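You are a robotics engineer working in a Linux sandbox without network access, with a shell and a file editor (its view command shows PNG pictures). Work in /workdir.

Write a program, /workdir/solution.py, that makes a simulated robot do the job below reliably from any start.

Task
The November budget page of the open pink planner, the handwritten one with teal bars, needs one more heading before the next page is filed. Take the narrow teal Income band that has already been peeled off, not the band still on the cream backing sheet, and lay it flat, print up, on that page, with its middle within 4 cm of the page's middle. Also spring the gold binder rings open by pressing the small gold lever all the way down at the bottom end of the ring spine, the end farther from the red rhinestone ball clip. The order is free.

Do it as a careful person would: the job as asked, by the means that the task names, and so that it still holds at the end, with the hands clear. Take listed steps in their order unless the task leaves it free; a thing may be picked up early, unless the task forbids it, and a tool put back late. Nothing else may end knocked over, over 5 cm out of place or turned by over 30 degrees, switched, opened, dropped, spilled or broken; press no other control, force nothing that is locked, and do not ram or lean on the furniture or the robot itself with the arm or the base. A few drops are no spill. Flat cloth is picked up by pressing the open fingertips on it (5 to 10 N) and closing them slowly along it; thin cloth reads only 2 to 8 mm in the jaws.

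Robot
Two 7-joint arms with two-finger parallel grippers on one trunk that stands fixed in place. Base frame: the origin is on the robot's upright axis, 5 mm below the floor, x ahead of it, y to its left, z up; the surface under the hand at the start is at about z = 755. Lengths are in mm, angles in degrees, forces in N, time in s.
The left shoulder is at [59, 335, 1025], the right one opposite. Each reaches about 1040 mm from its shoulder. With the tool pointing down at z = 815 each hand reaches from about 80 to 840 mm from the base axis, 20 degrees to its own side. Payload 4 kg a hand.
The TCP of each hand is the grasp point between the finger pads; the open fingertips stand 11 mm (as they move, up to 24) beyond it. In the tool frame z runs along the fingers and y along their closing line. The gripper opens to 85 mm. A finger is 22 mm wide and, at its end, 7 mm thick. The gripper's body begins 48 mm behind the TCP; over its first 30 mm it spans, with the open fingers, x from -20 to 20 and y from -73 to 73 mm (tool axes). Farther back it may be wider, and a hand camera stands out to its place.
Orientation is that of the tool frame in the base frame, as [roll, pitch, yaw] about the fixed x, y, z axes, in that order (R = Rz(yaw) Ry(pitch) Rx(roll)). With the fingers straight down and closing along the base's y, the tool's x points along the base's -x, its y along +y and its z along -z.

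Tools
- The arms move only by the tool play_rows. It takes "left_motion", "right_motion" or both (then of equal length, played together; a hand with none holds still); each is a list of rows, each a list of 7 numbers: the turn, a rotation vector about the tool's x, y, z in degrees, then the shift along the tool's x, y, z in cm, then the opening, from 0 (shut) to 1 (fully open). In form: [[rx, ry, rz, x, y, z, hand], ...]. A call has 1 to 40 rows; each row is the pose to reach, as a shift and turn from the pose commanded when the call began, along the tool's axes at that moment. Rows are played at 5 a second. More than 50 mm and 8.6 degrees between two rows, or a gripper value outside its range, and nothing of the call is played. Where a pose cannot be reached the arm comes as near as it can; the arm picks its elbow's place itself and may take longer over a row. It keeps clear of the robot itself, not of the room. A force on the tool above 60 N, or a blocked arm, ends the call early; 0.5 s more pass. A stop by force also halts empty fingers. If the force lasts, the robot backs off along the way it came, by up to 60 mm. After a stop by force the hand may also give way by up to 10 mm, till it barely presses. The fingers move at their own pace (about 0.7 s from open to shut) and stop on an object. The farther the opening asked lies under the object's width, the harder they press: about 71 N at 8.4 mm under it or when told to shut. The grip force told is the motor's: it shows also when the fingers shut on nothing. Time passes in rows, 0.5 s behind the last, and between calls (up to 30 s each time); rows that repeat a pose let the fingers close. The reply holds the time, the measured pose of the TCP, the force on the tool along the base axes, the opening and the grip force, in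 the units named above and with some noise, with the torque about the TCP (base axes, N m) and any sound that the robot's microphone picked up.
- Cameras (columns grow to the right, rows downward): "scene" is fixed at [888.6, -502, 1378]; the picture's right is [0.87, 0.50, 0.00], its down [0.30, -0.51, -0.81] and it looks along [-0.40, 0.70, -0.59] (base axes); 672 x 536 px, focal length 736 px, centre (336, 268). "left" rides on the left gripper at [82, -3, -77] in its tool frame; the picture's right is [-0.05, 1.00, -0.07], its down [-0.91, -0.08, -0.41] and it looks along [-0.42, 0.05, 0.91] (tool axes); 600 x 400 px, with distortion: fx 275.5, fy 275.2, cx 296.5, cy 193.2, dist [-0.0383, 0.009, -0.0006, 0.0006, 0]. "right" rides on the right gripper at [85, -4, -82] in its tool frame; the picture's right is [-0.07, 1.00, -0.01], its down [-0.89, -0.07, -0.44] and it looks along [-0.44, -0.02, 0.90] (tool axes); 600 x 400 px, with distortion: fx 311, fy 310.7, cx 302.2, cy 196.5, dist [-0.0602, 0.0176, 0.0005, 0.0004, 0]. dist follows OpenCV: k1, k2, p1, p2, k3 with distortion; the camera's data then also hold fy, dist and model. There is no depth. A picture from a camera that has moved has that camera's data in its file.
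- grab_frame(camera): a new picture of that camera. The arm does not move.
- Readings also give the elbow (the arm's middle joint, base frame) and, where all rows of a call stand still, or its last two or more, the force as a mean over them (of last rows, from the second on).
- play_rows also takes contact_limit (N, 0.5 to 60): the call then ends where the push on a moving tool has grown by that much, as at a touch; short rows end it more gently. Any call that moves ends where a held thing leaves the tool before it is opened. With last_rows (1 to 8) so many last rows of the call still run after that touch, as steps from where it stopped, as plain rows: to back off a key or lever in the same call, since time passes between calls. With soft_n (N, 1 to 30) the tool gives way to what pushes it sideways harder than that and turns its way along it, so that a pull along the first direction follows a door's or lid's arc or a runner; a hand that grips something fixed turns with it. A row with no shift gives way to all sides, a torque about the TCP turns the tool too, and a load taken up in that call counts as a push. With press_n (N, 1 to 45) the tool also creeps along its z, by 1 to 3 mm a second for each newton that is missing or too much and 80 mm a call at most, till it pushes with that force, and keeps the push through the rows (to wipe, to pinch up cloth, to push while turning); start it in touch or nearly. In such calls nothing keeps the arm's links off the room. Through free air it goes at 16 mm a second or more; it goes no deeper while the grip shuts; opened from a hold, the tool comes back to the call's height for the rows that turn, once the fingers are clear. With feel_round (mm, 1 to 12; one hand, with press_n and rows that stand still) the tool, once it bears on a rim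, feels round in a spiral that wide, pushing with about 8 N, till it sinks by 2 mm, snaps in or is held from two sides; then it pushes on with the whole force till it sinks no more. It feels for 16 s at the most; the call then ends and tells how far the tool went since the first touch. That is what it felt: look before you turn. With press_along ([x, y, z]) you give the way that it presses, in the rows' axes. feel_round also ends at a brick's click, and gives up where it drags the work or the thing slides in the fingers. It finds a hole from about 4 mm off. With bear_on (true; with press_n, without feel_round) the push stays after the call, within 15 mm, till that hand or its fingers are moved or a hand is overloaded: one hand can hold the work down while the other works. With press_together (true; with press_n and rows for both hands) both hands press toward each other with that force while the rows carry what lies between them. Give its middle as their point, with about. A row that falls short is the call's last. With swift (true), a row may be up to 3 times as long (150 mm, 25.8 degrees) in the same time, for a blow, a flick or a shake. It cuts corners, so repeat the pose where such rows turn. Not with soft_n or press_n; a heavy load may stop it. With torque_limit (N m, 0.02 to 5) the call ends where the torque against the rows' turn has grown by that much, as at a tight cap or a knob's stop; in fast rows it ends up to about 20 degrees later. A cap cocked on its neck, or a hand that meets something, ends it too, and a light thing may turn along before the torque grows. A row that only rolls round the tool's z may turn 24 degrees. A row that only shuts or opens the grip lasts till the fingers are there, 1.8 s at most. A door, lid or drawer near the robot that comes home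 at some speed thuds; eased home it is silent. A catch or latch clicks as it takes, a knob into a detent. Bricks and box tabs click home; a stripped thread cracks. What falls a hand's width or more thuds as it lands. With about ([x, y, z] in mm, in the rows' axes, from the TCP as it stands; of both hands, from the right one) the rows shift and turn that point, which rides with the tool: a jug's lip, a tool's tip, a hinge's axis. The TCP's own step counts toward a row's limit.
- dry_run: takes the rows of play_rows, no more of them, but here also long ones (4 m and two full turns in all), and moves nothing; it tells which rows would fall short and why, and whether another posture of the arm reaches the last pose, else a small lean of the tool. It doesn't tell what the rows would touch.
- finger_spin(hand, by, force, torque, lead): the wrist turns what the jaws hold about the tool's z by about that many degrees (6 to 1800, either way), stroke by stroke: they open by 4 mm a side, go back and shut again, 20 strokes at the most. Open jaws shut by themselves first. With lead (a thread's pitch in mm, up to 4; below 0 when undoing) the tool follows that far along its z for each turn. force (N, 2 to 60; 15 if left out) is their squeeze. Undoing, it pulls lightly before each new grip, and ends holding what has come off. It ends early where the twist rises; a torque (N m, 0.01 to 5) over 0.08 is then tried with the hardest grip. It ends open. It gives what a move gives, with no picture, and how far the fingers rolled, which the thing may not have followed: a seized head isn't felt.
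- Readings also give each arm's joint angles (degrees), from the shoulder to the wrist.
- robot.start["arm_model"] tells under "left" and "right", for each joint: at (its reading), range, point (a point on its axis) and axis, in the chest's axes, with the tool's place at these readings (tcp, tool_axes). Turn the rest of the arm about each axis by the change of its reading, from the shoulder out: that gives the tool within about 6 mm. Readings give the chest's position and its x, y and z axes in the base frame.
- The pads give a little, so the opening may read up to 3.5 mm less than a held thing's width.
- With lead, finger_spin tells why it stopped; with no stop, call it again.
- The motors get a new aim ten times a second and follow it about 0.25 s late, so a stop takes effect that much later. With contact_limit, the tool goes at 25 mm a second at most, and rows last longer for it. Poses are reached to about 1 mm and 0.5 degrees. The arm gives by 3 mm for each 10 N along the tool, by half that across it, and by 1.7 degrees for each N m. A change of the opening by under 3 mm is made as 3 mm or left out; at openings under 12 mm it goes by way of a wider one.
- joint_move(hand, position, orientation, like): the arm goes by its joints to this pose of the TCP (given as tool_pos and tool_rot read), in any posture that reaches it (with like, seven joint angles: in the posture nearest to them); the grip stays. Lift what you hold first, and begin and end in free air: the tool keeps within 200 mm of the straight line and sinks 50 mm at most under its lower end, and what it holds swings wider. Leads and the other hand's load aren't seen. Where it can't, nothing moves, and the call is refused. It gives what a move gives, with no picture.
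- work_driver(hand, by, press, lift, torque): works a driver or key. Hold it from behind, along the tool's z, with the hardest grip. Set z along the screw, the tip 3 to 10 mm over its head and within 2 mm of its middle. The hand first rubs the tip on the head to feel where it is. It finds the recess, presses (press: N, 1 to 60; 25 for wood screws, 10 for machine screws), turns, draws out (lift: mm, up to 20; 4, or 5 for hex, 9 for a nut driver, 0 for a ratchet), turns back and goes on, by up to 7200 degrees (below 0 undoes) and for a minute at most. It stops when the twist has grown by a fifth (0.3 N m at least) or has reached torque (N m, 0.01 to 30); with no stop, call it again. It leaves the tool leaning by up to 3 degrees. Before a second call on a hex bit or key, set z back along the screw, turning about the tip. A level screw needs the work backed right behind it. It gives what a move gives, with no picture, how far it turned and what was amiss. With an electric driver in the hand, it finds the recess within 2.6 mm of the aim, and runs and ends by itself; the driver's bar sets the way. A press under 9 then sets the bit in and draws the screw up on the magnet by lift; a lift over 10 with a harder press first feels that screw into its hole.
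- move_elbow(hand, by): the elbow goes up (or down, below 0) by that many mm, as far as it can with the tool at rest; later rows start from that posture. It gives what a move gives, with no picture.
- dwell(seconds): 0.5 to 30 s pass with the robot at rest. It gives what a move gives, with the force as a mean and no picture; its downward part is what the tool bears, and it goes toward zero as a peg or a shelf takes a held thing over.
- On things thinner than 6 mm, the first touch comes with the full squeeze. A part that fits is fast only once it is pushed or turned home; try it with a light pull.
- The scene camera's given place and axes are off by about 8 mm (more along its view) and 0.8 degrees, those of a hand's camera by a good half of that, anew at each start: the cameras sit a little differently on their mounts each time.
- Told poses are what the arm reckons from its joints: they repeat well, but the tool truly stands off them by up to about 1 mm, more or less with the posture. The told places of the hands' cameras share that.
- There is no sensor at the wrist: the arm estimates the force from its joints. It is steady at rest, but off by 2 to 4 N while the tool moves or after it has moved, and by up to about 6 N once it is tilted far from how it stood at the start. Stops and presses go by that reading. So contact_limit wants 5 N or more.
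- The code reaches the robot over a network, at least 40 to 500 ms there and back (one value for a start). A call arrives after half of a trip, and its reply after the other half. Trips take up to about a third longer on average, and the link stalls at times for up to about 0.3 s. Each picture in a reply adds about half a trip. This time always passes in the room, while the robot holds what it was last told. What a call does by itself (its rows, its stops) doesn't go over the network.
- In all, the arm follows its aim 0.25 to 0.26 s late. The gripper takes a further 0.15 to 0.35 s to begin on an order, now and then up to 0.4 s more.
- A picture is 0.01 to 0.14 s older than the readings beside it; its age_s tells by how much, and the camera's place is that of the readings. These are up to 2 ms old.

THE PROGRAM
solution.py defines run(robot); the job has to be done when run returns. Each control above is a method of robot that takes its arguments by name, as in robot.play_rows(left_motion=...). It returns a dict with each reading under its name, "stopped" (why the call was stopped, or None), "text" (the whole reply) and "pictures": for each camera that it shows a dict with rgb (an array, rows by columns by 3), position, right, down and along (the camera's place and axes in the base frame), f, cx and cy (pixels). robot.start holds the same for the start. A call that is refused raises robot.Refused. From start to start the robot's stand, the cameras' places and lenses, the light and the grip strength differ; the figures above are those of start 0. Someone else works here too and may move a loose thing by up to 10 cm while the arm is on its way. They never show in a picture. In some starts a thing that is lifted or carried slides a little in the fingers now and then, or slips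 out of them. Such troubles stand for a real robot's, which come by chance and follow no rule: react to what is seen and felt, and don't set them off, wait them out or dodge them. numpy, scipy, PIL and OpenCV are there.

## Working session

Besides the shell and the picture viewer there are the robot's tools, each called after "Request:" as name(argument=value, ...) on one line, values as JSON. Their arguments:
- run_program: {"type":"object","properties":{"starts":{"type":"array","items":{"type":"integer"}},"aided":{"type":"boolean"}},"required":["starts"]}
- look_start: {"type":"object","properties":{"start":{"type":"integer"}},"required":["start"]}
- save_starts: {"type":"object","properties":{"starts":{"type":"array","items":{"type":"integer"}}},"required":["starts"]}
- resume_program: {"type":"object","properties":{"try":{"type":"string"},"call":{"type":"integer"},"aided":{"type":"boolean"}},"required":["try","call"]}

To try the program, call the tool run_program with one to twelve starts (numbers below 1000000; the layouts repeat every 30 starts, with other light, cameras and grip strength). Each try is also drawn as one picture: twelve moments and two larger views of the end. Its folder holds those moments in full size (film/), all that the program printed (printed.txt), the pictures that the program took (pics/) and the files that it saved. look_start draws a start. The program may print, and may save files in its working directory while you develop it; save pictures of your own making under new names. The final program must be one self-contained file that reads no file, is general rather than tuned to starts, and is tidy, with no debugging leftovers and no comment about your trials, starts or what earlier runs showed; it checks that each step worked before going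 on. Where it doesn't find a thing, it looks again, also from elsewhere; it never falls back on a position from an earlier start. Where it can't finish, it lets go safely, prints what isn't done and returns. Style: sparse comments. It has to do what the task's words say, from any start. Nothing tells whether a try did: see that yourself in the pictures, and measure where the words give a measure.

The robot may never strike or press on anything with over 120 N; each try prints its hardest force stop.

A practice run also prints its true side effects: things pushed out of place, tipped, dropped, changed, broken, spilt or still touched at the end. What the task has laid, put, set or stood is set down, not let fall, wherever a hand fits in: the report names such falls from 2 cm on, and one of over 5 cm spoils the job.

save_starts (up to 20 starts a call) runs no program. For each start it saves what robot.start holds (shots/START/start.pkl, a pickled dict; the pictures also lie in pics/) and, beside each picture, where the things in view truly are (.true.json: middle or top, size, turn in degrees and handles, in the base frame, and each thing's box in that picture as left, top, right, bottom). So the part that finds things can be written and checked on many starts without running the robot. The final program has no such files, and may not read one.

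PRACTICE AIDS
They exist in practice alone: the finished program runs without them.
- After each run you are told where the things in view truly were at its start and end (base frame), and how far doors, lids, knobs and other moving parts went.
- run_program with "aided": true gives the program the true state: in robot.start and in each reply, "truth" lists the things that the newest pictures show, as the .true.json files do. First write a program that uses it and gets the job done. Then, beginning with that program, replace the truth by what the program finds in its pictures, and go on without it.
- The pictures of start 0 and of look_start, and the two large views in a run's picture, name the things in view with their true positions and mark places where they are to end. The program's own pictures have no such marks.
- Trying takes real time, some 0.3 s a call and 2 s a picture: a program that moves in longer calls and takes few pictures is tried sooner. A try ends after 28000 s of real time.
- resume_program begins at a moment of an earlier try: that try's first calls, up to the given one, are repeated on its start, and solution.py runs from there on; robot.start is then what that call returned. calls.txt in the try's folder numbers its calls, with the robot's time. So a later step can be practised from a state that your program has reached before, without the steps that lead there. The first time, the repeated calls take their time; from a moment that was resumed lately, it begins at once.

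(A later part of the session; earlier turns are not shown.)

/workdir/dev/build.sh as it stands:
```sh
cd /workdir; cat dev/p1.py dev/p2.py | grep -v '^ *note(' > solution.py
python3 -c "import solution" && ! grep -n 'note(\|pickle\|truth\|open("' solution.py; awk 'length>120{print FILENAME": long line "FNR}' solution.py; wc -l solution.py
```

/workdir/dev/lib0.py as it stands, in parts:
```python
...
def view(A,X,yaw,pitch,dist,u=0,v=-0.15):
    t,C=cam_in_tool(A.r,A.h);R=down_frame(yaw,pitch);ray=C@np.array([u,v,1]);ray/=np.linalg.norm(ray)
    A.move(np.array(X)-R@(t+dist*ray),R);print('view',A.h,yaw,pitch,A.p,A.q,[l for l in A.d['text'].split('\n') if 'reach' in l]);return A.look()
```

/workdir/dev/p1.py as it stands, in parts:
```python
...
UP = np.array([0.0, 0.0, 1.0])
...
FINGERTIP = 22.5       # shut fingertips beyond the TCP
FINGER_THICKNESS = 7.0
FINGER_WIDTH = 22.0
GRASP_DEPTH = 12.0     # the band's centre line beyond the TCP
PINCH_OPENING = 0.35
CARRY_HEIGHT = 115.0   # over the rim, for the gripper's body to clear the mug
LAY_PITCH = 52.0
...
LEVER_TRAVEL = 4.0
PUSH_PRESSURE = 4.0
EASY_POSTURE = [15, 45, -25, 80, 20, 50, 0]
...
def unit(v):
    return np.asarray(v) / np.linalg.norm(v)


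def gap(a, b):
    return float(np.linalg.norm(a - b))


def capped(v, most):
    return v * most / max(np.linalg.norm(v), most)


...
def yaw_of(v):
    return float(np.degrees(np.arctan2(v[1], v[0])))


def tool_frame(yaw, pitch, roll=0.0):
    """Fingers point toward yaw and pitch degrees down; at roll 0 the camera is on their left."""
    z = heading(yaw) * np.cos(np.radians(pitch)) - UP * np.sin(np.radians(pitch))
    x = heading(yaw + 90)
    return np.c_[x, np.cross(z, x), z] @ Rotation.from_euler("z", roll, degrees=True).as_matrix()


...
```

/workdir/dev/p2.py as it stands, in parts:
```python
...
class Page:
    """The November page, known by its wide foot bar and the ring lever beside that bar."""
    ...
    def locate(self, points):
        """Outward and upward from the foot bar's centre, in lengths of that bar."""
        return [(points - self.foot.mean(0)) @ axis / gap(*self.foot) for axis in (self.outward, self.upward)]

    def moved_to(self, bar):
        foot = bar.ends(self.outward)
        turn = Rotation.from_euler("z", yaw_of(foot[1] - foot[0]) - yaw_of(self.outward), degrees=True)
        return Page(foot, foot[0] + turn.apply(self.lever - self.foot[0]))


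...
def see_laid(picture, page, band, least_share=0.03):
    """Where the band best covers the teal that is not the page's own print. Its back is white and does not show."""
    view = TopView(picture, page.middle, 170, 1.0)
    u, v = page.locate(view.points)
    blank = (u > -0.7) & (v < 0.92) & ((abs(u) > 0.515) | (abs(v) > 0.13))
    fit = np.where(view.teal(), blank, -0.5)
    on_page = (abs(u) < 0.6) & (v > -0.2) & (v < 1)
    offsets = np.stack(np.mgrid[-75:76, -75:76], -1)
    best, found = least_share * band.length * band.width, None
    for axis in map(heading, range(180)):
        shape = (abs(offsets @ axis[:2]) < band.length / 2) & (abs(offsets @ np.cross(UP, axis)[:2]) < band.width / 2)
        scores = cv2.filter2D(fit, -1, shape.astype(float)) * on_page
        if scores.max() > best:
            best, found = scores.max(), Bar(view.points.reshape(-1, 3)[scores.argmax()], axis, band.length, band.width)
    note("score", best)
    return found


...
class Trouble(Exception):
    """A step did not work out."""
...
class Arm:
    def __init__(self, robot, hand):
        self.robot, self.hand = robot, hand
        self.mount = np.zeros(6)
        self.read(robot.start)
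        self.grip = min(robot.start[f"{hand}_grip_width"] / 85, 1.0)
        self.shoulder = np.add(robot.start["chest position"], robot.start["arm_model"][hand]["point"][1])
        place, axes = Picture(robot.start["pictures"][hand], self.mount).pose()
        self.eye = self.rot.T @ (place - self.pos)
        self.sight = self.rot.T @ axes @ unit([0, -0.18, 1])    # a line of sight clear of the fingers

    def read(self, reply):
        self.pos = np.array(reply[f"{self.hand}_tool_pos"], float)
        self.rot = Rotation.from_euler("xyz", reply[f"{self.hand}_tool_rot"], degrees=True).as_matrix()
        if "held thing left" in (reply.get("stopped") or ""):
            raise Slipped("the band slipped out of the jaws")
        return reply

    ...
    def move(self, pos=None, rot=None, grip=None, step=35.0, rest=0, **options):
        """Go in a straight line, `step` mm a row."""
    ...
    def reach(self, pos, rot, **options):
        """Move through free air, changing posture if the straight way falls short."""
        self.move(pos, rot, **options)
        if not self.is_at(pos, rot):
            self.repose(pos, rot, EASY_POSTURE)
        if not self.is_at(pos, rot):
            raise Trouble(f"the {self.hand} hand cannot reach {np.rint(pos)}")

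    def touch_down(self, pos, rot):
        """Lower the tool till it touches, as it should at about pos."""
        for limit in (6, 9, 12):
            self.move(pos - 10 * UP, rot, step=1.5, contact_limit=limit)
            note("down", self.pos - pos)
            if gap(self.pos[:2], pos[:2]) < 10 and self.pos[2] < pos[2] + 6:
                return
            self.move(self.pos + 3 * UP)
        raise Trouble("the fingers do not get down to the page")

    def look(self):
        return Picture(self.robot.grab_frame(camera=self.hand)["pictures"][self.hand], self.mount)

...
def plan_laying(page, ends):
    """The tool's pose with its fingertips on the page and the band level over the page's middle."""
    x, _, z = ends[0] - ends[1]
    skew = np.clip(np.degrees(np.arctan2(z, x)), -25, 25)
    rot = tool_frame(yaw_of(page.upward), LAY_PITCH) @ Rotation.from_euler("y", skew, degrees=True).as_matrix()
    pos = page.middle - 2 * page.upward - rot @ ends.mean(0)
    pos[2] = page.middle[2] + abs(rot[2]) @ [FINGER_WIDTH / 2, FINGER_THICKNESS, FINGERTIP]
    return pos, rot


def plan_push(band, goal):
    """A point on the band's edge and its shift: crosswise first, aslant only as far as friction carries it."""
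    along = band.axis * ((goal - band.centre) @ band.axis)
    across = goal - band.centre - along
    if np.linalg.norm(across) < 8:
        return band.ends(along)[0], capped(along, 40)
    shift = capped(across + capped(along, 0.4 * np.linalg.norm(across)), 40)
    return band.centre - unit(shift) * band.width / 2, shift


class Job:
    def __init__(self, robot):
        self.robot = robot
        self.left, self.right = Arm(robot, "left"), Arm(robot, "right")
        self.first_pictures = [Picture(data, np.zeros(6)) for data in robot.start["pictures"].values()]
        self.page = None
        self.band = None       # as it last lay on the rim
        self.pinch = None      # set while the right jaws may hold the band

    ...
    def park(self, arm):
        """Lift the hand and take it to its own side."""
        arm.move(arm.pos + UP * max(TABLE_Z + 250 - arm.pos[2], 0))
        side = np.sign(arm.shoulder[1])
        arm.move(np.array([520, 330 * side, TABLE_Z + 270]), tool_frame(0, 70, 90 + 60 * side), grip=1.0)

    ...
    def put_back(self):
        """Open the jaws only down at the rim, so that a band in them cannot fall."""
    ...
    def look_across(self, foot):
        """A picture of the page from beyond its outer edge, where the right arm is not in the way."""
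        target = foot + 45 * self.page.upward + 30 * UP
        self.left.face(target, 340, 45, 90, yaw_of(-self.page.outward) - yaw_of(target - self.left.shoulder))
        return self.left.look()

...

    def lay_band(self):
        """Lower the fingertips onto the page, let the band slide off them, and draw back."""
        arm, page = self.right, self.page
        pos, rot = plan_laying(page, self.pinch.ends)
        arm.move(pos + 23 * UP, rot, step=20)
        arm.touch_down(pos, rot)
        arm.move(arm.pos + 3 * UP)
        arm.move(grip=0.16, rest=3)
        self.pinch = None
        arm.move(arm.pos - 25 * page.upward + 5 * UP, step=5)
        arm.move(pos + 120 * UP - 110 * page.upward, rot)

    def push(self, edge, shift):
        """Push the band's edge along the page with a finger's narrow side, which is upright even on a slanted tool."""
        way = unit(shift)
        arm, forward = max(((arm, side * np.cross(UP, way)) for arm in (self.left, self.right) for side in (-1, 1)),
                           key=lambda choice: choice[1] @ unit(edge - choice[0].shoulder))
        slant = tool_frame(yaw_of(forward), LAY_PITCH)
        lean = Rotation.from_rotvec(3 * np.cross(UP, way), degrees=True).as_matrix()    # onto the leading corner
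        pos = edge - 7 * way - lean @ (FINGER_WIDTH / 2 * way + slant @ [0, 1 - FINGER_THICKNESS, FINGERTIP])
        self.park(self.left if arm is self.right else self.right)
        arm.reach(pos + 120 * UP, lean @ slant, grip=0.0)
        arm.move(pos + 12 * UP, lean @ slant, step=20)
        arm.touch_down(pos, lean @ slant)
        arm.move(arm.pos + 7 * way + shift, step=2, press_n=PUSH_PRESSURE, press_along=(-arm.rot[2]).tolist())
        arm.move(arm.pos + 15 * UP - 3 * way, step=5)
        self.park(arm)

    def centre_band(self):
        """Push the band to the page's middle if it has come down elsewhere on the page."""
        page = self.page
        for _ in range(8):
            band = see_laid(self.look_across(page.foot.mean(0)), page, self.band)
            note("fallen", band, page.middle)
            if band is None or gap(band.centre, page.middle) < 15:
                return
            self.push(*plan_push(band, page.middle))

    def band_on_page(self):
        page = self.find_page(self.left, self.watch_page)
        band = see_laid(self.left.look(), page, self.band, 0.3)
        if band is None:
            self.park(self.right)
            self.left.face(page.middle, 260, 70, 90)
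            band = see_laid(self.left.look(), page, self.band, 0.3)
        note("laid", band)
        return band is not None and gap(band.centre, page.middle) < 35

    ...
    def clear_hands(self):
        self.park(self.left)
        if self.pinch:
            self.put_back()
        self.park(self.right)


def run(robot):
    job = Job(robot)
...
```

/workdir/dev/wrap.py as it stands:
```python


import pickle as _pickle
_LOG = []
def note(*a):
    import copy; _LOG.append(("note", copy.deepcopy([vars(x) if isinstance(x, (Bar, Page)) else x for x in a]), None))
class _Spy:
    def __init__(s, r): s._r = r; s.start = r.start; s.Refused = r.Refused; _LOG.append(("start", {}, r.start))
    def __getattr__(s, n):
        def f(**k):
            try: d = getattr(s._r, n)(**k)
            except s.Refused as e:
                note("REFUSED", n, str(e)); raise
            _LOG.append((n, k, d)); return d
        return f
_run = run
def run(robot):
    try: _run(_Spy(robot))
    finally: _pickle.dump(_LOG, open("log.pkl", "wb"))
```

Request:
resume_program(try="024_start21", call=92, aided=true)

```text
start 21: the program ran to its end; ended at 167 s after 8 calls; force stops 0; side effects: none; picture: runs/027_start21/film.png
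truly, at the start (base frame, mm): header band sticker middle [533.0, 23.0, 844.0], turned -85.0 degrees; november page face top [828.0, 69.0, 770.0], turned -54.0 degrees; near ring lever middle [789.0, -63.0, 766.0], turned to 0.0 degrees (shut 0.0, open 27.0); zero key middle [602.0, 267.0, 769.0], slid to -0.0 (shut 0.0, open 2.0); double zero key middle [619.0, 250.0, 769.0], slid to -0.0 (shut 0.0, open 2.0); one key middle [618.0, 282.0, 769.0], slid to -0.0 (shut 0.0, open 2.0); point key middle [635.0, 233.0, 769.0], slid to -0.0 (shut 0.0, open 2.0); two key middle [634.0, 265.0, 769.0], slid to -0.0 (shut 0.0, open 2.0); equals key middle [651.0, 216.0, 769.0], slid to -0.0 (shut 0.0, open 2.0); three key middle [650.0, 248.0, 769.0], slid to -0.0 (shut 0.0, open 2.0); four key middle [633.0, 297.0, 769.0], slid to -0.0 (shut 0.0, open 2.0); five key middle [650.0, 280.0, 769.0], slid to -0.0 (shut 0.0, open 2.0); plus key middle [667.0, 231.0, 769.0], slid to -0.0 (shut 0.0, open 2.0); six key middle [666.0, 263.0, 769.0], slid to -0.0 (shut 0.0, open 2.0); seven key middle [649.0, 312.0, 769.0], slid to -0.0 (shut 0.0, open 2.0); header band sticker middle [638.0, -139.0, 755.0], turned -81.0 degrees
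truly, at the end (base frame, mm): header band sticker middle [829.0, 67.0, 770.0], turned -57.0 degrees; november page face top [828.0, 69.0, 770.0], turned -54.0 degrees; near ring lever middle [788.0, -63.0, 761.0], turned to 27.0 degrees (shut 0.0, open 27.0); november budget page edge middle [807.0, 90.0, 769.0], turned to 0.0 degrees (shut -50.0, open 50.0); october budget page edge middle [807.0, 90.0, 769.0], turned to -0.1 degrees (shut -50.0, open 50.0); planner front cover middle [810.0, 97.0, 756.0], turned to -0.0 degrees (shut 90.0, open 0.0); filed pages middle [827.0, 72.0, 763.0], turned to -0.2 degrees (shut 0.0, open 178.0); oak leaf sticker middle [781.0, 155.0, 758.0], turned -54.0 degrees; november budget page middle [853.0, 31.0, 770.0], turned to -0.4 degrees (shut 0.0, open 180.0); binder rings middle [868.0, 14.0, 769.0], turned to 30.0 degrees (shut 0.0, open 30.0); charm paper clip middle [876.0, 172.0, 768.0], turned -85.0 degrees; planner spine middle [876.0, 5.0, 758.0], turned to -0.0 degrees (shut 0.0, open 90.0); ring halves middle [885.0, -9.0, 769.0], turned to 30.0 degrees (shut 0.0, open 30.0); rhinestone paper clip middle [938.0, 93.0, 781.0], turned -85.0 degrees; lined page middle [899.0, -29.0, 770.0], turned to -0.4 degrees (shut 0.0, open 180.0); corner bend of the punched page middle [957.0, 34.0, 780.0], turned to 8.5 degrees (shut -120.0, open 120.0)
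truly, parts that move: near ring lever turns from 0 (shut) to 27 (open) degrees: 0 at the start, 0 to 27 on the way, 27 at the end; zero key slides from 0 (shut) to 2 (open) mm: -0 at the start, -0 to -0 on the way, -0 at the end; double zero key slides from 0 (shut) to 2 (open) mm: -0 at the start, -0 to -0 on the way, -0 at the end; one key slides from 0 (shut) to 2 (open) mm: -0 at the start, -0 to -0 on the way, -0 at the end; point key slides from 0 (shut) to 2 (open) mm: -0 at the start, -0 to -0 on the way, -0 at the end; two key slides from 0 (shut) to 2 (open) mm: -0 at the start, -0 to -0 on the way, -0 at the end; equals key slides from 0 (shut) to 2 (open) mm: -0 at the start, -0 to -0 on the way, -0 at the end; three key slides from 0 (shut) to 2 (open) mm: -0 at the start, -0 to -0 on the way, -0 at the end
stuck [(array([-44.4,  -8.4,  19.1]), [805.0, 49.0, 779.0], -53.0, 52)]
None []
lean 5 [(array([-45.5,  -6.6,  22.9]), [830.0, 69.0, 772.0], -57.0, 42)]
up [(array([-48.5,  -9.5,  54.6]), [829.0, 67.0, 770.0], -57.0, 0)]
```

```bash
cd /workdir/dev && python3 - <<'E'
s=open('p2.py').read()
def R(a,b):
    global s
    assert s.count(a)==1,a
    s=s.replace(a,b)
R('''for axis in (self.outward, self.upward)]
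''','''for axis in (self.outward, self.upward)]

    def covers(self, points):
        (u, v), (mid_u, mid_v) = self.locate(points), self.locate(self.middle)
        return (abs(u - mid_u) < 0.57) & (abs(v - mid_v) < 0.87)
''')
R('''    on_page = (abs(u) < 0.6) & (v > -0.2) & (v < 1)
''','''    on_page = page.covers(view.points)
''')
R('''if gap(self.pos[:2], pos[:2]) < 10 and self.pos[2] < pos[2] + 6:''','''if gap(self.pos[:2], pos[:2]) < 10 and abs(self.pos[2] - pos[2]) < 7:''')
a=s.index('def plan_push');b=s.index('class Job:')
s=s[:a]+s[b:]
a=s.index('    def lay_band');b=s.index('    def band_on_page')
s=s[:a]+'''    def lay_band(self):
        """Lower the fingertips onto the page, let the band slide off them, and draw back."""
        arm, page = self.right, self.page
        pos, rot = plan_laying(page, self.pinch.ends)
        arm.move(pos + 25 * UP - 45 * page.upward, rot, step=20)
        arm.move(pos + 14 * UP, rot, step=15)
        arm.touch_down(pos, rot)
        low = arm.pos + 3 * UP
        arm.move(low)
        arm.move(grip=LAY_OPENING, rest=3)
        self.pinch = None
        corner = [-FINGER_WIDTH / 2, -FINGER_THICKNESS - LAY_OPENING * FULL_OPENING / 2, FINGERTIP]
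        # Leaning presses the free end on the page, which peels a clinging band off the lower pad.
        for lean in (6, 12):
            leaning = turn_about(page.upward, lean) @ rot
            arm.move(low + (rot - leaning) @ corner, leaning, step=8, rest=1)
            arm.move(arm.pos - 25 * page.upward + 5 * UP, step=5)
            arm.move(pos + 120 * UP - 110 * page.upward, rot)
            if see_laid(self.left.look(), page, self.band):
                return

    def push(self, start, shift):
        """Sweep the page with a finger's narrow side, which stands upright even on a slanted tool."""
        way = unit(shift)
        arm, forward = max(((arm, side * np.cross(UP, way)) for arm in (self.left, self.right) for side in (-1, 1)),
                           key=lambda choice: choice[1] @ unit(start - choice[0].shoulder))
        slant = tool_frame(yaw_of(forward), LAY_PITCH)
        lean = turn_about(np.cross(UP, way), 3)    # onto the leading corner
        pos = start - lean @ (FINGER_WIDTH / 2 * way + slant @ [0, 1 - FINGER_THICKNESS, FINGERTIP])
        self.park(self.left if arm is self.right else self.right)
        arm.reach(pos + 120 * UP, lean @ slant, grip=0.0)
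        arm.move(pos + 14 * UP, lean @ slant, step=20)
        arm.touch_down(pos, lean @ slant)
        arm.move(arm.pos + shift, step=2, press_n=SWEEP_FORCE, press_along=(-arm.rot[2]).tolist())
        arm.move(arm.pos + 15 * UP - 3 * way, step=5)
        self.park(arm)

    def centre_band(self):
        """Push a band that came down elsewhere on the page to the middle: crosswise, or a little aslant."""
        page = self.page
        for _ in range(6):
            band = see_laid(self.look_across(page.foot.mean(0)), page, self.band)
            note("fallen", band, page.middle)
            if band is None:
                return
            along = band.axis * ((page.middle - band.centre) @ band.axis)
            across = page.middle - band.centre - along
            if np.linalg.norm(across) < 12:
                return
            shift = capped(across + capped(along, 0.4 * np.linalg.norm(across)), 40)
            start = band.centre - (band.width / 2 + 5) * unit(shift)
            if not page.covers(start):
                raise Trouble("the band lies too close to the page's edge to be pushed")
            self.push(start, shift + 5 * unit(shift))

'''+s[b:]
R('''        if self.pinch:
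            self.put_back()
        self.park(self.right)
''','''        try:
            if self.pinch:
                self.put_back()
        finally:
            self.park(self.right)
''')
R('''_grip_width"] / 85, 1.0)''','''_grip_width"] / FULL_OPENING, 1.0)''')
R('''@ Rotation.from_euler("y", skew, degrees=True).as_matrix()''','''@ turn_about([0, 1, 0], skew)''')
R('''        turn = Rotation.from_euler("z", yaw_of(foot[1] - foot[0]) - yaw_of(self.outward), degrees=True)
        return Page(foot, foot[0] + turn.apply(self.lever - self.foot[0]))''','''        turn = turn_about(UP, yaw_of(foot[1] - foot[0]) - yaw_of(self.outward))
        return Page(foot, foot[0] + turn @ (self.lever - self.foot[0]))''')
open('p2.py','w').write(s)
s=open('p1.py').read()
R('PUSH_PRESSURE = 4.0','SWEEP_FORCE = 4.0')
R('PINCH_OPENING = 0.35\n','FULL_OPENING = 85.0\nPINCH_OPENING = 0.35\nLAY_OPENING = 0.16\n')
R('''def tool_frame(''','''def turn_about(axis, degrees):
    return Rotation.from_rotvec(np.multiply(axis, degrees), degrees=True).as_matrix()


def tool_frame(''')
R('''@ Rotation.from_euler("z", roll, degrees=True).as_matrix()''','''@ turn_about([0, 0, 1], roll)''')
open('p1.py','w').write(s)
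E
cd ..; sh dev/build.sh; python3 -c "
import solution as s;print(s.tool_frame(10,50,30).round(3));import sys;sys.path.insert(0,'dev');import final_v1 as v;print(v.tool_frame(10,50,30).round(3))"; cat dev/p1.py dev/p2.py dev/wrap.py > solution.py
```

```text
812 solution.py
[[ 0.227  0.74   0.633]
 [ 0.919 -0.377  0.112]
 [ 0.321  0.557 -0.766]]
[[ 0.227  0.74   0.633]
 [ 0.919 -0.377  0.112]
 [ 0.321  0.557 -0.766]]
```

Request:
run_program(starts=[21,19,345014], aided=true)

```text
start 21: the program ran to its end; ended at 107 s after 63 calls; force stops 0; side effects: none; picture: runs/028_start21/film.png
truly, at the start (base frame, mm): header band sticker middle [533.0, 23.0, 844.0], turned -85.0 degrees; november page face top [828.0, 69.0, 770.0], turned -54.0 degrees; near ring lever middle [789.0, -63.0, 766.0], turned to 0.0 degrees (shut 0.0, open 27.0); zero key middle [602.0, 267.0, 769.0], slid to -0.0 (shut 0.0, open 2.0); double zero key middle [619.0, 250.0, 769.0], slid to -0.0 (shut 0.0, open 2.0); one key middle [618.0, 282.0, 769.0], slid to -0.0 (shut 0.0, open 2.0); point key middle [635.0, 233.0, 769.0], slid to -0.0 (shut 0.0, open 2.0); two key middle [634.0, 265.0, 769.0], slid to -0.0 (shut 0.0, open 2.0); equals key middle [651.0, 216.0, 769.0], slid to -0.0 (shut 0.0, open 2.0); three key middle [650.0, 248.0, 769.0], slid to -0.0 (shut 0.0, open 2.0); four key middle [633.0, 297.0, 769.0], slid to -0.0 (shut 0.0, open 2.0); five key middle [650.0, 280.0, 769.0], slid to -0.0 (shut 0.0, open 2.0); plus key middle [667.0, 231.0, 769.0], slid to -0.0 (shut 0.0, open 2.0); six key middle [666.0, 263.0, 769.0], slid to -0.0 (shut 0.0, open 2.0); seven key middle [649.0, 312.0, 769.0], slid to -0.0 (shut 0.0, open 2.0); header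 band sticker middle [638.0, -139.0, 755.0], turned -81.0 degrees
truly, at the end (base frame, mm): header band sticker middle [829.0, 67.0, 770.0], turned -57.0 degrees; november page face top [828.0, 69.0, 770.0], turned -54.0 degrees; near ring lever middle [788.0, -63.0, 761.0], turned to 27.0 degrees (shut 0.0, open 27.0); zero key middle [602.0, 267.0, 769.0], slid to -0.0 (shut 0.0, open 2.0); one key middle [618.0, 282.0, 769.0], slid to -0.0 (shut 0.0, open 2.0); four key middle [633.0, 297.0, 769.0], slid to -0.0 (shut 0.0, open 2.0); double zero key middle [619.0, 250.0, 769.0], slid to -0.0 (shut 0.0, open 2.0); seven key middle [649.0, 312.0, 769.0], slid to -0.0 (shut 0.0, open 2.0); two key middle [634.0, 265.0, 769.0], slid to -0.0 (shut 0.0, open 2.0); five key middle [650.0, 280.0, 769.0], slid to -0.0 (shut 0.0, open 2.0); clear key middle [665.0, 327.0, 769.0], slid to -0.0 (shut 0.0, open 2.0); eight key middle [665.0, 295.0, 769.0], slid to -0.0 (shut 0.0, open 2.0); point key middle [635.0, 233.0, 769.0], slid to -0.0 (shut 0.0, open 2.0); three key middle [650.0, 248.0, 769.0], slid to -0.0 (shut 0.0, open 2.0); six key middle [666.0, 263.0, 769.0], slid to -0.0 (shut 0.0, open 2.0); off key middle [681.0, 310.0, 769.0], slid to -0.0 (shut 0.0, open 2.0)
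truly, parts that move: near ring lever turns from 0 (shut) to 27 (open) degrees: 0 at the start, 0 to 27 on the way, 27 at the end; zero key slides from 0 (shut) to 2 (open) mm: -0 at the start, -0 to -0 on the way, -0 at the end; double zero key slides from 0 (shut) to 2 (open) mm: -0 at the start, -0 to -0 on the way, -0 at the end; one key slides from 0 (shut) to 2 (open) mm: -0 at the start, -0 to -0 on the way, -0 at the end; point key slides from 0 (shut) to 2 (open) mm: -0 at the start, -0 to -0 on the way, -0 at the end; two key slides from 0 (shut) to 2 (open) mm: -0 at the start, -0 to -0 on the way, -0 at the end; equals key slides from 0 (shut) to 2 (open) mm: -0 at the start, -0 to -0 on the way, -0 at the end; three key slides from 0 (shut) to 2 (open) mm: -0 at the start, -0 to -0 on the way, -0 at the end
Done: opening the rings
Done: laying the band on the page
Done: clearing the hands

start 19: the program ran to its end; ended at 122 s after 63 calls; force stops 0; side effects: none; picture: runs/028_start19/film.png
truly, at the start (base frame, mm): header band sticker middle [509.0, 41.0, 851.0], turned -85.0 degrees; november page face top [803.0, 89.0, 775.0], turned -54.0 degrees; near ring lever middle [765.0, -43.0, 771.0], turned to 0.0 degrees (shut 0.0, open 27.0); equals key middle [571.0, 254.0, 774.0], slid to -0.0 (shut 0.0, open 2.0); point key middle [561.0, 275.0, 774.0], slid to -0.0 (shut 0.0, open 2.0); plus key middle [590.0, 264.0, 774.0], slid to -0.0 (shut 0.0, open 2.0); double zero key middle [550.0, 296.0, 774.0], slid to -0.0 (shut 0.0, open 2.0); three key middle [580.0, 285.0, 774.0], slid to -0.0 (shut 0.0, open 2.0); mug middle [512.0, 12.0, 805.0], turned -85.0 degrees; minus key middle [610.0, 274.0, 774.0], slid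 to -0.0 (shut 0.0, open 2.0); two key middle [569.0, 306.0, 774.0], slid to -0.0 (shut 0.0, open 2.0); zero key middle [539.0, 317.0, 774.0], slid to -0.0 (shut 0.0, open 2.0); six key middle [599.0, 295.0, 774.0], slid to -0.0 (shut 0.0, open 2.0); one key middle [559.0, 327.0, 774.0], slid to -0.0 (shut 0.0, open 2.0); five key middle [588.0, 316.0, 774.0], slid to -0.0 (shut 0.0, open 2.0); times key middle [629.0, 283.0, 774.0], slid to -0.0 (shut 0.0, open 2.0)
truly, at the end (base frame, mm): header band sticker middle [805.0, 91.0, 775.0], turned -56.0 degrees; november page face top [803.0, 89.0, 775.0], turned -54.0 degrees; near ring lever middle [764.0, -43.0, 766.0], turned to 27.0 degrees (shut 0.0, open 27.0); zero key middle [539.0, 317.0, 774.0], slid to -0.0 (shut 0.0, open 2.0); one key middle [559.0, 327.0, 774.0], slid to -0.0 (shut 0.0, open 2.0); double zero key middle [550.0, 296.0, 774.0], slid to -0.0 (shut 0.0, open 2.0); two key middle [569.0, 306.0, 774.0], slid to -0.0 (shut 0.0, open 2.0); four key middle [578.0, 337.0, 774.0], slid to -0.0 (shut 0.0, open 2.0); point key middle [561.0, 275.0, 774.0], slid to -0.0 (shut 0.0, open 2.0); five key middle [588.0, 316.0, 774.0], slid to -0.0 (shut 0.0, open 2.0); three key middle [580.0, 285.0, 774.0], slid to -0.0 (shut 0.0, open 2.0); seven key middle [597.0, 346.0, 774.0], slid to -0.0 (shut 0.0, open 2.0); six key middle [599.0, 295.0, 774.0], slid to -0.0 (shut 0.0, open 2.0); eight key middle [608.0, 325.0, 774.0], slid to -0.0 (shut 0.0, open 2.0); equals key middle [571.0, 254.0, 774.0], slid to -0.0 (shut 0.0, open 2.0); plus key middle [590.0, 264.0, 774.0], slid to -0.0 (shut 0.0, open 2.0)
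truly, parts that move: near ring lever turns from 0 (shut) to 27 (open) degrees: 0 at the start, 0 to 27 on the way, 27 at the end; equals key slides from 0 (shut) to 2 (open) mm: -0 at the start, -0 to -0 on the way, -0 at the end; point key slides from 0 (shut) to 2 (open) mm: -0 at the start, -0 to -0 on the way, -0 at the end; plus key slides from 0 (shut) to 2 (open) mm: -0 at the start, -0 to -0 on the way, -0 at the end; double zero key slides from 0 (shut) to 2 (open) mm: -0 at the start, -0 to -0 on the way, -0 at the end; three key slides from 0 (shut) to 2 (open) mm: -0 at the start, -0 to -0 on the way, -0 at the end; minus key slides from 0 (shut) to 2 (open) mm: -0 at the start, -0 to -0 on the way, -0 at the end; two key slides from 0 (shut) to 2 (open) mm: -0 at the start, -0 to -0 on the way, -0 at the end
Done: opening the rings
Done: laying the band on the page
Done: clearing the hands

start 345014: the program ran to its end; ended at 104 s after 63 calls; force stops 0; side effects: none; picture: runs/028_start345014/film.png
truly, at the start (base frame, mm): header band sticker middle [455.0, 50.0, 836.0], turned -93.0 degrees; november page face top [754.0, 55.0, 762.0], turned -62.0 degrees; near ring lever middle [697.0, -69.0, 758.0], turned to 0.0 degrees (shut 0.0, open 27.0); equals key middle [531.0, 285.0, 762.0], slid to -0.0 (shut 0.0, open 2.0); header band sticker middle [537.0, -124.0, 747.0], turned -89.0 degrees; header backing sheet middle [547.0, -124.0, 747.0], turned -89.0 degrees; plus key middle [552.0, 281.0, 762.0], slid to -0.0 (shut 0.0, open 2.0); point key middle [536.0, 308.0, 762.0], slid to -0.0 (shut 0.0, open 2.0); three key middle [557.0, 304.0, 762.0], slid to -0.0 (shut 0.0, open 2.0); minus key middle [574.0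, 276.0, 762.0], slid to -0.0 (shut 0.0, open 2.0); double zero key middle [541.0, 331.0, 762.0], slid to -0.0 (shut 0.0, open 2.0); six key middle [578.0, 299.0, 762.0], slid to -0.0 (shut 0.0, open 2.0); two key middle [562.0, 327.0, 762.0], slid to -0.0 (shut 0.0, open 2.0); times key middle [595.0, 272.0, 762.0], slid to -0.0 (shut 0.0, open 2.0); zero key middle [545.0, 354.0, 762.0], slid to -0.0 (shut 0.0, open 2.0); five key middle [583.0, 322.0, 762.0], slid to -0.0 (shut 0.0, open 2.0)
truly, at the end (base frame, mm): header band sticker middle [755.0, 57.0, 762.0], turned -64.0 degrees; november page face top [754.0, 55.0, 762.0], turned -62.0 degrees; near ring lever middle [696.0, -69.0, 754.0], turned to 27.0 degrees (shut 0.0, open 27.0); double zero key middle [541.0, 331.0, 762.0], slid to -0.0 (shut 0.0, open 2.0); point key middle [536.0, 308.0, 762.0], slid to -0.0 (shut 0.0, open 2.0); zero key middle [545.0, 354.0, 762.0], slid to -0.0 (shut 0.0, open 2.0); two key middle [562.0, 327.0, 762.0], slid to -0.0 (shut 0.0, open 2.0); equals key middle [531.0, 285.0, 762.0], slid to -0.0 (shut 0.0, open 2.0); three key middle [557.0, 304.0, 762.0], slid to -0.0 (shut 0.0, open 2.0); plus key middle [552.0, 281.0, 762.0], slid to -0.0 (shut 0.0, open 2.0); five key middle [583.0, 322.0, 762.0], slid to -0.0 (shut 0.0, open 2.0); six key middle [578.0, 299.0, 762.0], slid to -0.0 (shut 0.0, open 2.0); minus key middle [574.0, 276.0, 762.0], slid to -0.0 (shut 0.0, open 2.0); nine key middle [599.0, 295.0, 762.0], slid to -0.0 (shut 0.0, open 2.0); washi tape roll middle [554.0, -383.0, 756.0], turned -62.0 degrees; washi tape roll middle [585.0, -341.0, 756.0], turned -112.0 degrees
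truly, parts that move: near ring lever turns from 0 (shut) to 27 (open) degrees: 0 at the start, 0 to 27 on the way, 27 at the end; equals key slides from 0 (shut) to 2 (open) mm: -0 at the start, -0 to -0 on the way, -0 at the end; plus key slides from 0 (shut) to 2 (open) mm: -0 at the start, -0 to -0 on the way, -0 at the end; point key slides from 0 (shut) to 2 (open) mm: -0 at the start, -0 to -0 on the way, -0 at the end; three key slides from 0 (shut) to 2 (open) mm: -0 at the start, -0 to -0 on the way, -0 at the end; minus key slides from 0 (shut) to 2 (open) mm: -0 at the start, -0 to -0 on the way, -0 at the end; double zero key slides from 0 (shut) to 2 (open) mm: -0 at the start, -0 to -0 on the way, -0 at the end; six key slides from 0 (shut) to 2 (open) mm: -0 at the start, -0 to -0 on the way, -0 at the end
Done: opening the rings
Done: laying the band on the page
Done: clearing the hands
```

```bash
cd /workdir && cat dev/build.sh && cat dev/inject.py && cat dev/wrap.py && wc -l dev/p1.py dev/p2.py
```

```text
cd /workdir; cat dev/p1.py dev/p2.py | grep -v '^ *note(' > solution.py
python3 -c "import solution" && ! grep -n 'note(\|pickle\|truth\|open("' solution.py; awk 'length>120{print FILENAME": long line "FNR}' solution.py; wc -l solution.py

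# ---- dev only: let go of the band somewhere on the way and tell it as a slip
_run2 = run
def run(robot):
    seed=int(abs(np.sum(robot.start["pictures"]["scene"]["position"]))*10)
    rng=np.random.default_rng(seed)
    leg,frac=PICK(rng)
    class R:
        start,Refused=robot.start,robot.Refused
        held=None;done=False
        def __getattr__(s,n): return getattr(robot,n)
        def play_rows(s,**k):
            rows=k.get("right_motion")
            if rows and not s.done:
                if s.held is None and len(rows)==3 and not any(rows[-1]): s.held=0
                elif s.held is not None and np.linalg.norm(rows[-1][3:6])>3:
                    s.held+=1
                    if s.held==leg:
                        s.done=True;n=int(np.ceil(len(rows)*frac));e=np.array(rows[-1])*frac
                        robot.play_rows(right_motion=[(e*j/n).tolist() for j in range(1,n+1)])
                        robot.play_rows(right_motion=[[0]*6+[0.16]]*2)
                        d=dict(robot.play_rows(right_motion=[[0]*7]))
                        print("injected",leg,round(frac,2))
                        d["stopped"]="stopped in row 4 (right hand): the held thing left the tool";return d
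            return robot.play_rows(**k)
    _run2(R())


import pickle as _pickle
_LOG = []
def note(*a):
    import copy; _LOG.append(("note", copy.deepcopy([vars(x) if isinstance(x, (Bar, Page)) else x for x in a]), None))
class _Spy:
    def __init__(s, r): s._r = r; s.start = r.start; s.Refused = r.Refused; _LOG.append(("start", {}, r.start))
    def __getattr__(s, n):
        def f(**k):
            try: d = getattr(s._r, n)(**k)
            except s.Refused as e:
                note("REFUSED", n, str(e)); raise
            _LOG.append((n, k, d)); return d
        return f
_run = run
def run(robot):
    try: _run(_Spy(robot))
    finally: _pickle.dump(_LOG, open("log.pkl", "wb"))
  267 dev/p1.py
  555 dev/p2.py
  822 total
```

```bash
cd /workdir && cat dev/p1.py
```

```text
"""Open the planner's rings by their lever and lay the peeled teal band on the November page."""
from dataclasses import dataclass

import cv2
import numpy as np
from scipy.optimize import least_squares
from scipy.spatial.transform import Rotation

UP = np.array([0.0, 0.0, 1.0])
TABLE_Z = 755.0        # rough, only for first looks and parking
FINGERTIP = 22.5       # shut fingertips beyond the TCP
FINGER_THICKNESS = 7.0
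FINGER_WIDTH = 22.0
GRASP_DEPTH = 12.0     # the band's centre line beyond the TCP
FULL_OPENING = 85.0
PINCH_OPENING = 0.35
LAY_OPENING = 0.16
CARRY_HEIGHT = 115.0   # over the rim, for the gripper's body to clear the mug
LAY_PITCH = 52.0
PRESS_PITCH = 75.0
PRESS_FORCES = [18, 30, 45]
LEVER_TRAVEL = 4.0
SWEEP_FORCE = 4.0
EASY_POSTURE = [15, 45, -25, 80, 20, 50, 0]
LEVEL_POSTURE = [60, 55, -25, 110, 110, 90, -65]
SEARCH_SPOTS = [(600, 50), (750, -150), (750, 200), (450, 250), (450, -150)]


def unit(v):
    return np.asarray(v) / np.linalg.norm(v)


def gap(a, b):
    return float(np.linalg.norm(a - b))


def capped(v, most):
    return v * most / max(np.linalg.norm(v), most)


def heading(yaw):
    return np.array([np.cos(np.radians(yaw)), np.sin(np.radians(yaw)), 0.0])


def yaw_of(v):
    return float(np.degrees(np.arctan2(v[1], v[0])))


def turn_about(axis, degrees):
    return Rotation.from_rotvec(np.multiply(axis, degrees), degrees=True).as_matrix()


def tool_frame(yaw, pitch, roll=0.0):
    """Fingers point toward yaw and pitch degrees down; at roll 0 the camera is on their left."""
    z = heading(yaw) * np.cos(np.radians(pitch)) - UP * np.sin(np.radians(pitch))
    x = heading(yaw + 90)
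    return np.c_[x, np.cross(z, x), z] @ turn_about([0, 0, 1], roll)


# ---------------------------------------------------------------- vision

class Picture:
    """A white-balanced picture; `mount` is its camera's correction (turn, shift), refined in place."""

    def __init__(self, data, mount):
        self.mount = mount
        self.told_place = np.array(data["position"], float)
        self.told_axes = np.c_[data["right"], data["down"], data["along"]]
        self.lens = np.array([[data["f"], 0, data["cx"]], [0, data.get("fy", data["f"]), data["cy"]], [0, 0, 1]])
        self.dist = np.array(data.get("dist", np.zeros(5)), float)
        rgb = np.asarray(data["rgb"], np.float32)
        flat = rgb[::3, ::3].reshape(-1, 3)
        low = flat.min(1)
        pale = flat[(low >= np.percentile(low, 55)) & (low <= np.percentile(low, 90))]
        white = np.maximum(np.median(pale, 0), 1)
        self.rgb = np.minimum(rgb / white, 255 / white.max())

    def pose(self, mount=None):
        mount = self.mount if mount is None else mount
        return (self.told_place + self.told_axes @ mount[3:],
                self.told_axes @ Rotation.from_rotvec(mount[:3], degrees=True).as_matrix())

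    def project(self, points, mount=None):
        place, axes = self.pose(mount)
        p = (points - place) @ axes
        depth = np.maximum(p[..., 2], 1.0)
        x, y = np.clip(p[..., 0] / depth, -1.6, 1.6), np.clip(p[..., 1] / depth, -1.6, 1.6)
        k1, k2, p1, p2, k3 = self.dist
        r = x * x + y * y
        u = x * k + 2 * p1 * x * y + p2 * (r + 2 * x * x)
        v = y * k + 2 * p2 * x * y + p1 * (r + 2 * y * y)
        return np.stack([u, v], -1) * self.lens[[0, 1], [0, 1]] + self.lens[:2, 2]

    def colours(self, points):
        """The colours at a grid of points; black outside the picture."""
        return cv2.remap(self.rgb, self.project(points).astype(np.float32), None, cv2.INTER_LINEAR)

    def hides(self, point):
        """True outside the picture and on the black grippers."""
        colour = self.colours(point[None, None])
        return colour.max() < 0.22 and np.ptp(colour) < 0.06

    def slide(self, points, anchor, normal=UP):
        """Move points along their lines of sight onto the plane through anchor."""
        place = self.pose()[0]
        rays = points - place
        return place + rays * (((anchor - place) @ normal) / (rays @ normal))[..., None]


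@dataclass
class Bar:
    """A level rectangle; `whole` is False where an end is hidden or out of the picture."""
    centre: np.ndarray
    axis: np.ndarray
    length: float
    width: float
    whole: bool = True

    def ends(self, toward=None):
        axis = self.axis if toward is None or self.axis @ toward > 0 else -self.axis
        return self.centre + np.outer([-0.5, 0.5], axis * self.length)


class TopView:
    """A picture laid onto the level plane through `centre`: rows run along x, columns along y."""

    def __init__(self, picture, centre, half, step=0.5):
        self.picture, self.step = picture, step
        self.origin = np.asarray(centre, float) - [half, half, 0]
        n = int(2 * half / step) + 1
        self.points = self.world(np.stack(np.mgrid[:n, :n], -1))
        self.rgb = picture.colours(self.points)

    def world(self, cells):
        return self.origin + self.step * np.concatenate([cells, np.zeros_like(cells[..., :1])], -1)

    def disc(self, size):
        n = int(size / self.step) | 1
        return cv2.getStructuringElement(cv2.MORPH_ELLIPSE, (n, n))

    def blobs(self, mask, least_area, holes, threads=0.0):
        """The points of each patch, with holes and threads up to those sizes taken out."""
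        mask = cv2.morphologyEx(mask.astype(np.uint8), cv2.MORPH_CLOSE, self.disc(holes))
        mask = cv2.morphologyEx(mask, cv2.MORPH_OPEN, self.disc(threads))
        count, labels, stats, _ = cv2.connectedComponentsWithStats(mask)
        return [self.world(np.argwhere(labels == i)) for i in range(1, count)
                if stats[i, cv2.CC_STAT_AREA] * self.step ** 2 >= least_area]

    def teal(self):
        r, g, b = np.moveaxis(self.rgb, -1, 0)
        return ((g + b) / 2 - r > 0.33 * (g + b) / 2 + 0.04) & (g > 0.42 * b) & (b > 0.7 * g)

    def gold(self):
        r, g, b = np.moveaxis(self.rgb, -1, 0)
        return (g - b > 0.15 * g + 0.06) & (g > 0.66 * r) & (r > 0.9 * g)

    def bars(self):
        fits = (self.fit_bar(points) for points in self.blobs(self.teal(), 100, 3.5))
        return [bar for bar in fits if bar]

    def fit_bar(self, points):
        centre = points.mean(0)
        axis = np.linalg.eigh(np.cov((points - centre).T))[1][:, -1]
        for _ in range(2):
            side = np.cross(UP, axis)
            at, low, high = outline((points - centre) @ axis, (points - centre) @ side, 2 * self.step)
            width = np.median(high - low)
            even = abs(high - low - width) < max(0.2 * width, 2.6)
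            if even.mean() < 0.65 or even.sum() < 8:
                return None
            slope, offset = np.polyfit(at[even], (low + high)[even] / 2, 1)
            centre, axis = centre + offset * side, unit(axis + slope * side)
        across = (points - centre) @ np.cross(UP, axis)
        core = abs(across) < 0.4 * width + self.step / 2
        if not core.any():
            return None
        _, low, high = outline(across[core], (points[core] - centre) @ axis, 2 * self.step)
        first, last = np.percentile(low, 30), np.percentile(high, 70)
        whole = not any(self.picture.hides(centre + at * axis) for at in (first - 4, last + 4))
        return Bar(centre + axis * (first + last) / 2, axis, last - first, width, whole)


def outline(along, across, step):
    """Slice points by `along`; gives each slice's place and its least and greatest `across`."""
    slices, index = np.unique(np.rint(along / step), return_inverse=True)
    low, high = np.full(len(slices), np.inf), np.full(len(slices), -np.inf)
    np.minimum.at(low, index, across)
    np.maximum.at(high, index, across)
    return slices * step, low, high


def find_rim(pictures, centre):
    """The mug's rim as the best circle in the level plane through centre: (middle, radius, score)."""
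    field = 0
    for picture in pictures:
        view = TopView(picture, centre, 120, 1.0)
        smooth = cv2.GaussianBlur(view.rgb, (0, 0), 0.8)
        slope = np.gradient(smooth, axis=0) + 1j * np.gradient(smooth, axis=1)
        edges = (slope ** 2).mean(-1)
        field = field + edges / (abs(edges) + 0.02 ** 2) / len(pictures)
    i, j = np.mgrid[-54:55, -54:55]
    radii, scores = np.arange(28, 52), []
    for radius in radii:
        ring = np.clip(1 - abs(np.hypot(i, j) - radius), 0, 1)
        kernel = ring / ring.sum() * np.exp(2j * np.arctan2(j, i))
        score = cv2.filter2D(field.real, -1, kernel.real) + cv2.filter2D(field.imag, -1, kernel.imag)
        scores.append(score[65:-65, 65:-65])
    scores = np.array(scores)
    k, i, j = np.unravel_index(scores.argmax(), scores.shape)
    wall = np.flatnonzero(scores[k:k + 6, i, j] > 0.5 * scores.max())[-1]
    return view.world(np.array([i + 65, j + 65])), float(radii[k] + wall), float(scores.max())


def trace_strip(picture, seed):
    """Follow a piece of narrow teal strip to both its ends, across glints and print."""
    along, across = np.arange(-150, 150.1, 0.5), np.arange(-9, 9.1, 0.5)
    centre, axis = seed.centre, seed.axis
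    for _ in range(3):
        side = np.cross(UP, axis)
        r, g, b = np.moveaxis(picture.colours(centre + along[:, None, None] * axis + across[:, None] * side), -1, 0)
        teal = (g + b) / 2 - r
        contrast = teal[:, abs(across) < 2.6].mean(1) - np.maximum(teal[:, abs(across) > 7].min(1), 0)
        level = np.median(contrast[abs(along) < seed.length / 2])
        on = np.flatnonzero(contrast > max(0.45 * level, 0.05))
        runs = np.split(on, np.flatnonzero(np.diff(along[on]) > 10) + 1)
        run = next((run for run in runs if len(run) > 40 and along[run[0]] < 0 < along[run[-1]]), None)
        if run is None:
            return None
        peak = teal[run].max(1, keepdims=True)
        inside = np.clip((teal[run] / peak - 0.3) / 0.4, 0, 1)
        widths = inside.sum(1) * 0.5
        even = abs(widths - np.median(widths)) <= np.percentile(abs(widths - np.median(widths)), 80)
        slope, offset = np.polyfit(along[run][even], (inside @ across / inside.sum(1))[even], 1)
        first, last = along[run[[0, -1]]]
        axis = unit(axis + slope * side)
        centre = centre + offset * side + axis * (first + last) / 2
    whole = not any(picture.hides(centre + way * ((last - first) / 2 + 4) * axis) for way in (-1, 1))
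    return Bar(centre, axis, last - first + 0.5, float(np.median(widths)), whole)


def find_strips(view):
    strips = []
    for seed in sorted(view.bars(), key=lambda bar: -bar.length):
        strip = trace_strip(view.picture, seed) if seed.width < 13 and seed.length > 25 else None
        if strip and strip.width < 13 and 60 < strip.length < 165:
            if all(gap(strip.centre, other.centre) > 5 for other in strips):
                strips.append(strip)
    return strips


def is_wide_bar(bar):
    return 20 < bar.width < 40 and 2 * bar.width < bar.length < 160


def band_hints(pictures):
    """Places of teal strips that lie across a round rim, likeliest first."""
    hints = [(find_rim([picture], strip.centre)[2], strip.centre) for picture in pictures
             for strip in find_strips(TopView(picture, [550, 0, TABLE_Z + 90], 420, 1.0))]
    return [centre for score, centre in sorted(hints, key=lambda hint: -hint[0]) if score > 0.52]


def page_hints(pictures):
    """Places of wide teal bars, longest first."""
    bars = [bar for picture in pictures
            for bar in TopView(picture, [600, 0, TABLE_Z + 12], 450, 1.0).bars() if is_wide_bar(bar)]
    return [bar.centre for bar in sorted(bars, key=lambda bar: -bar.length)]
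```

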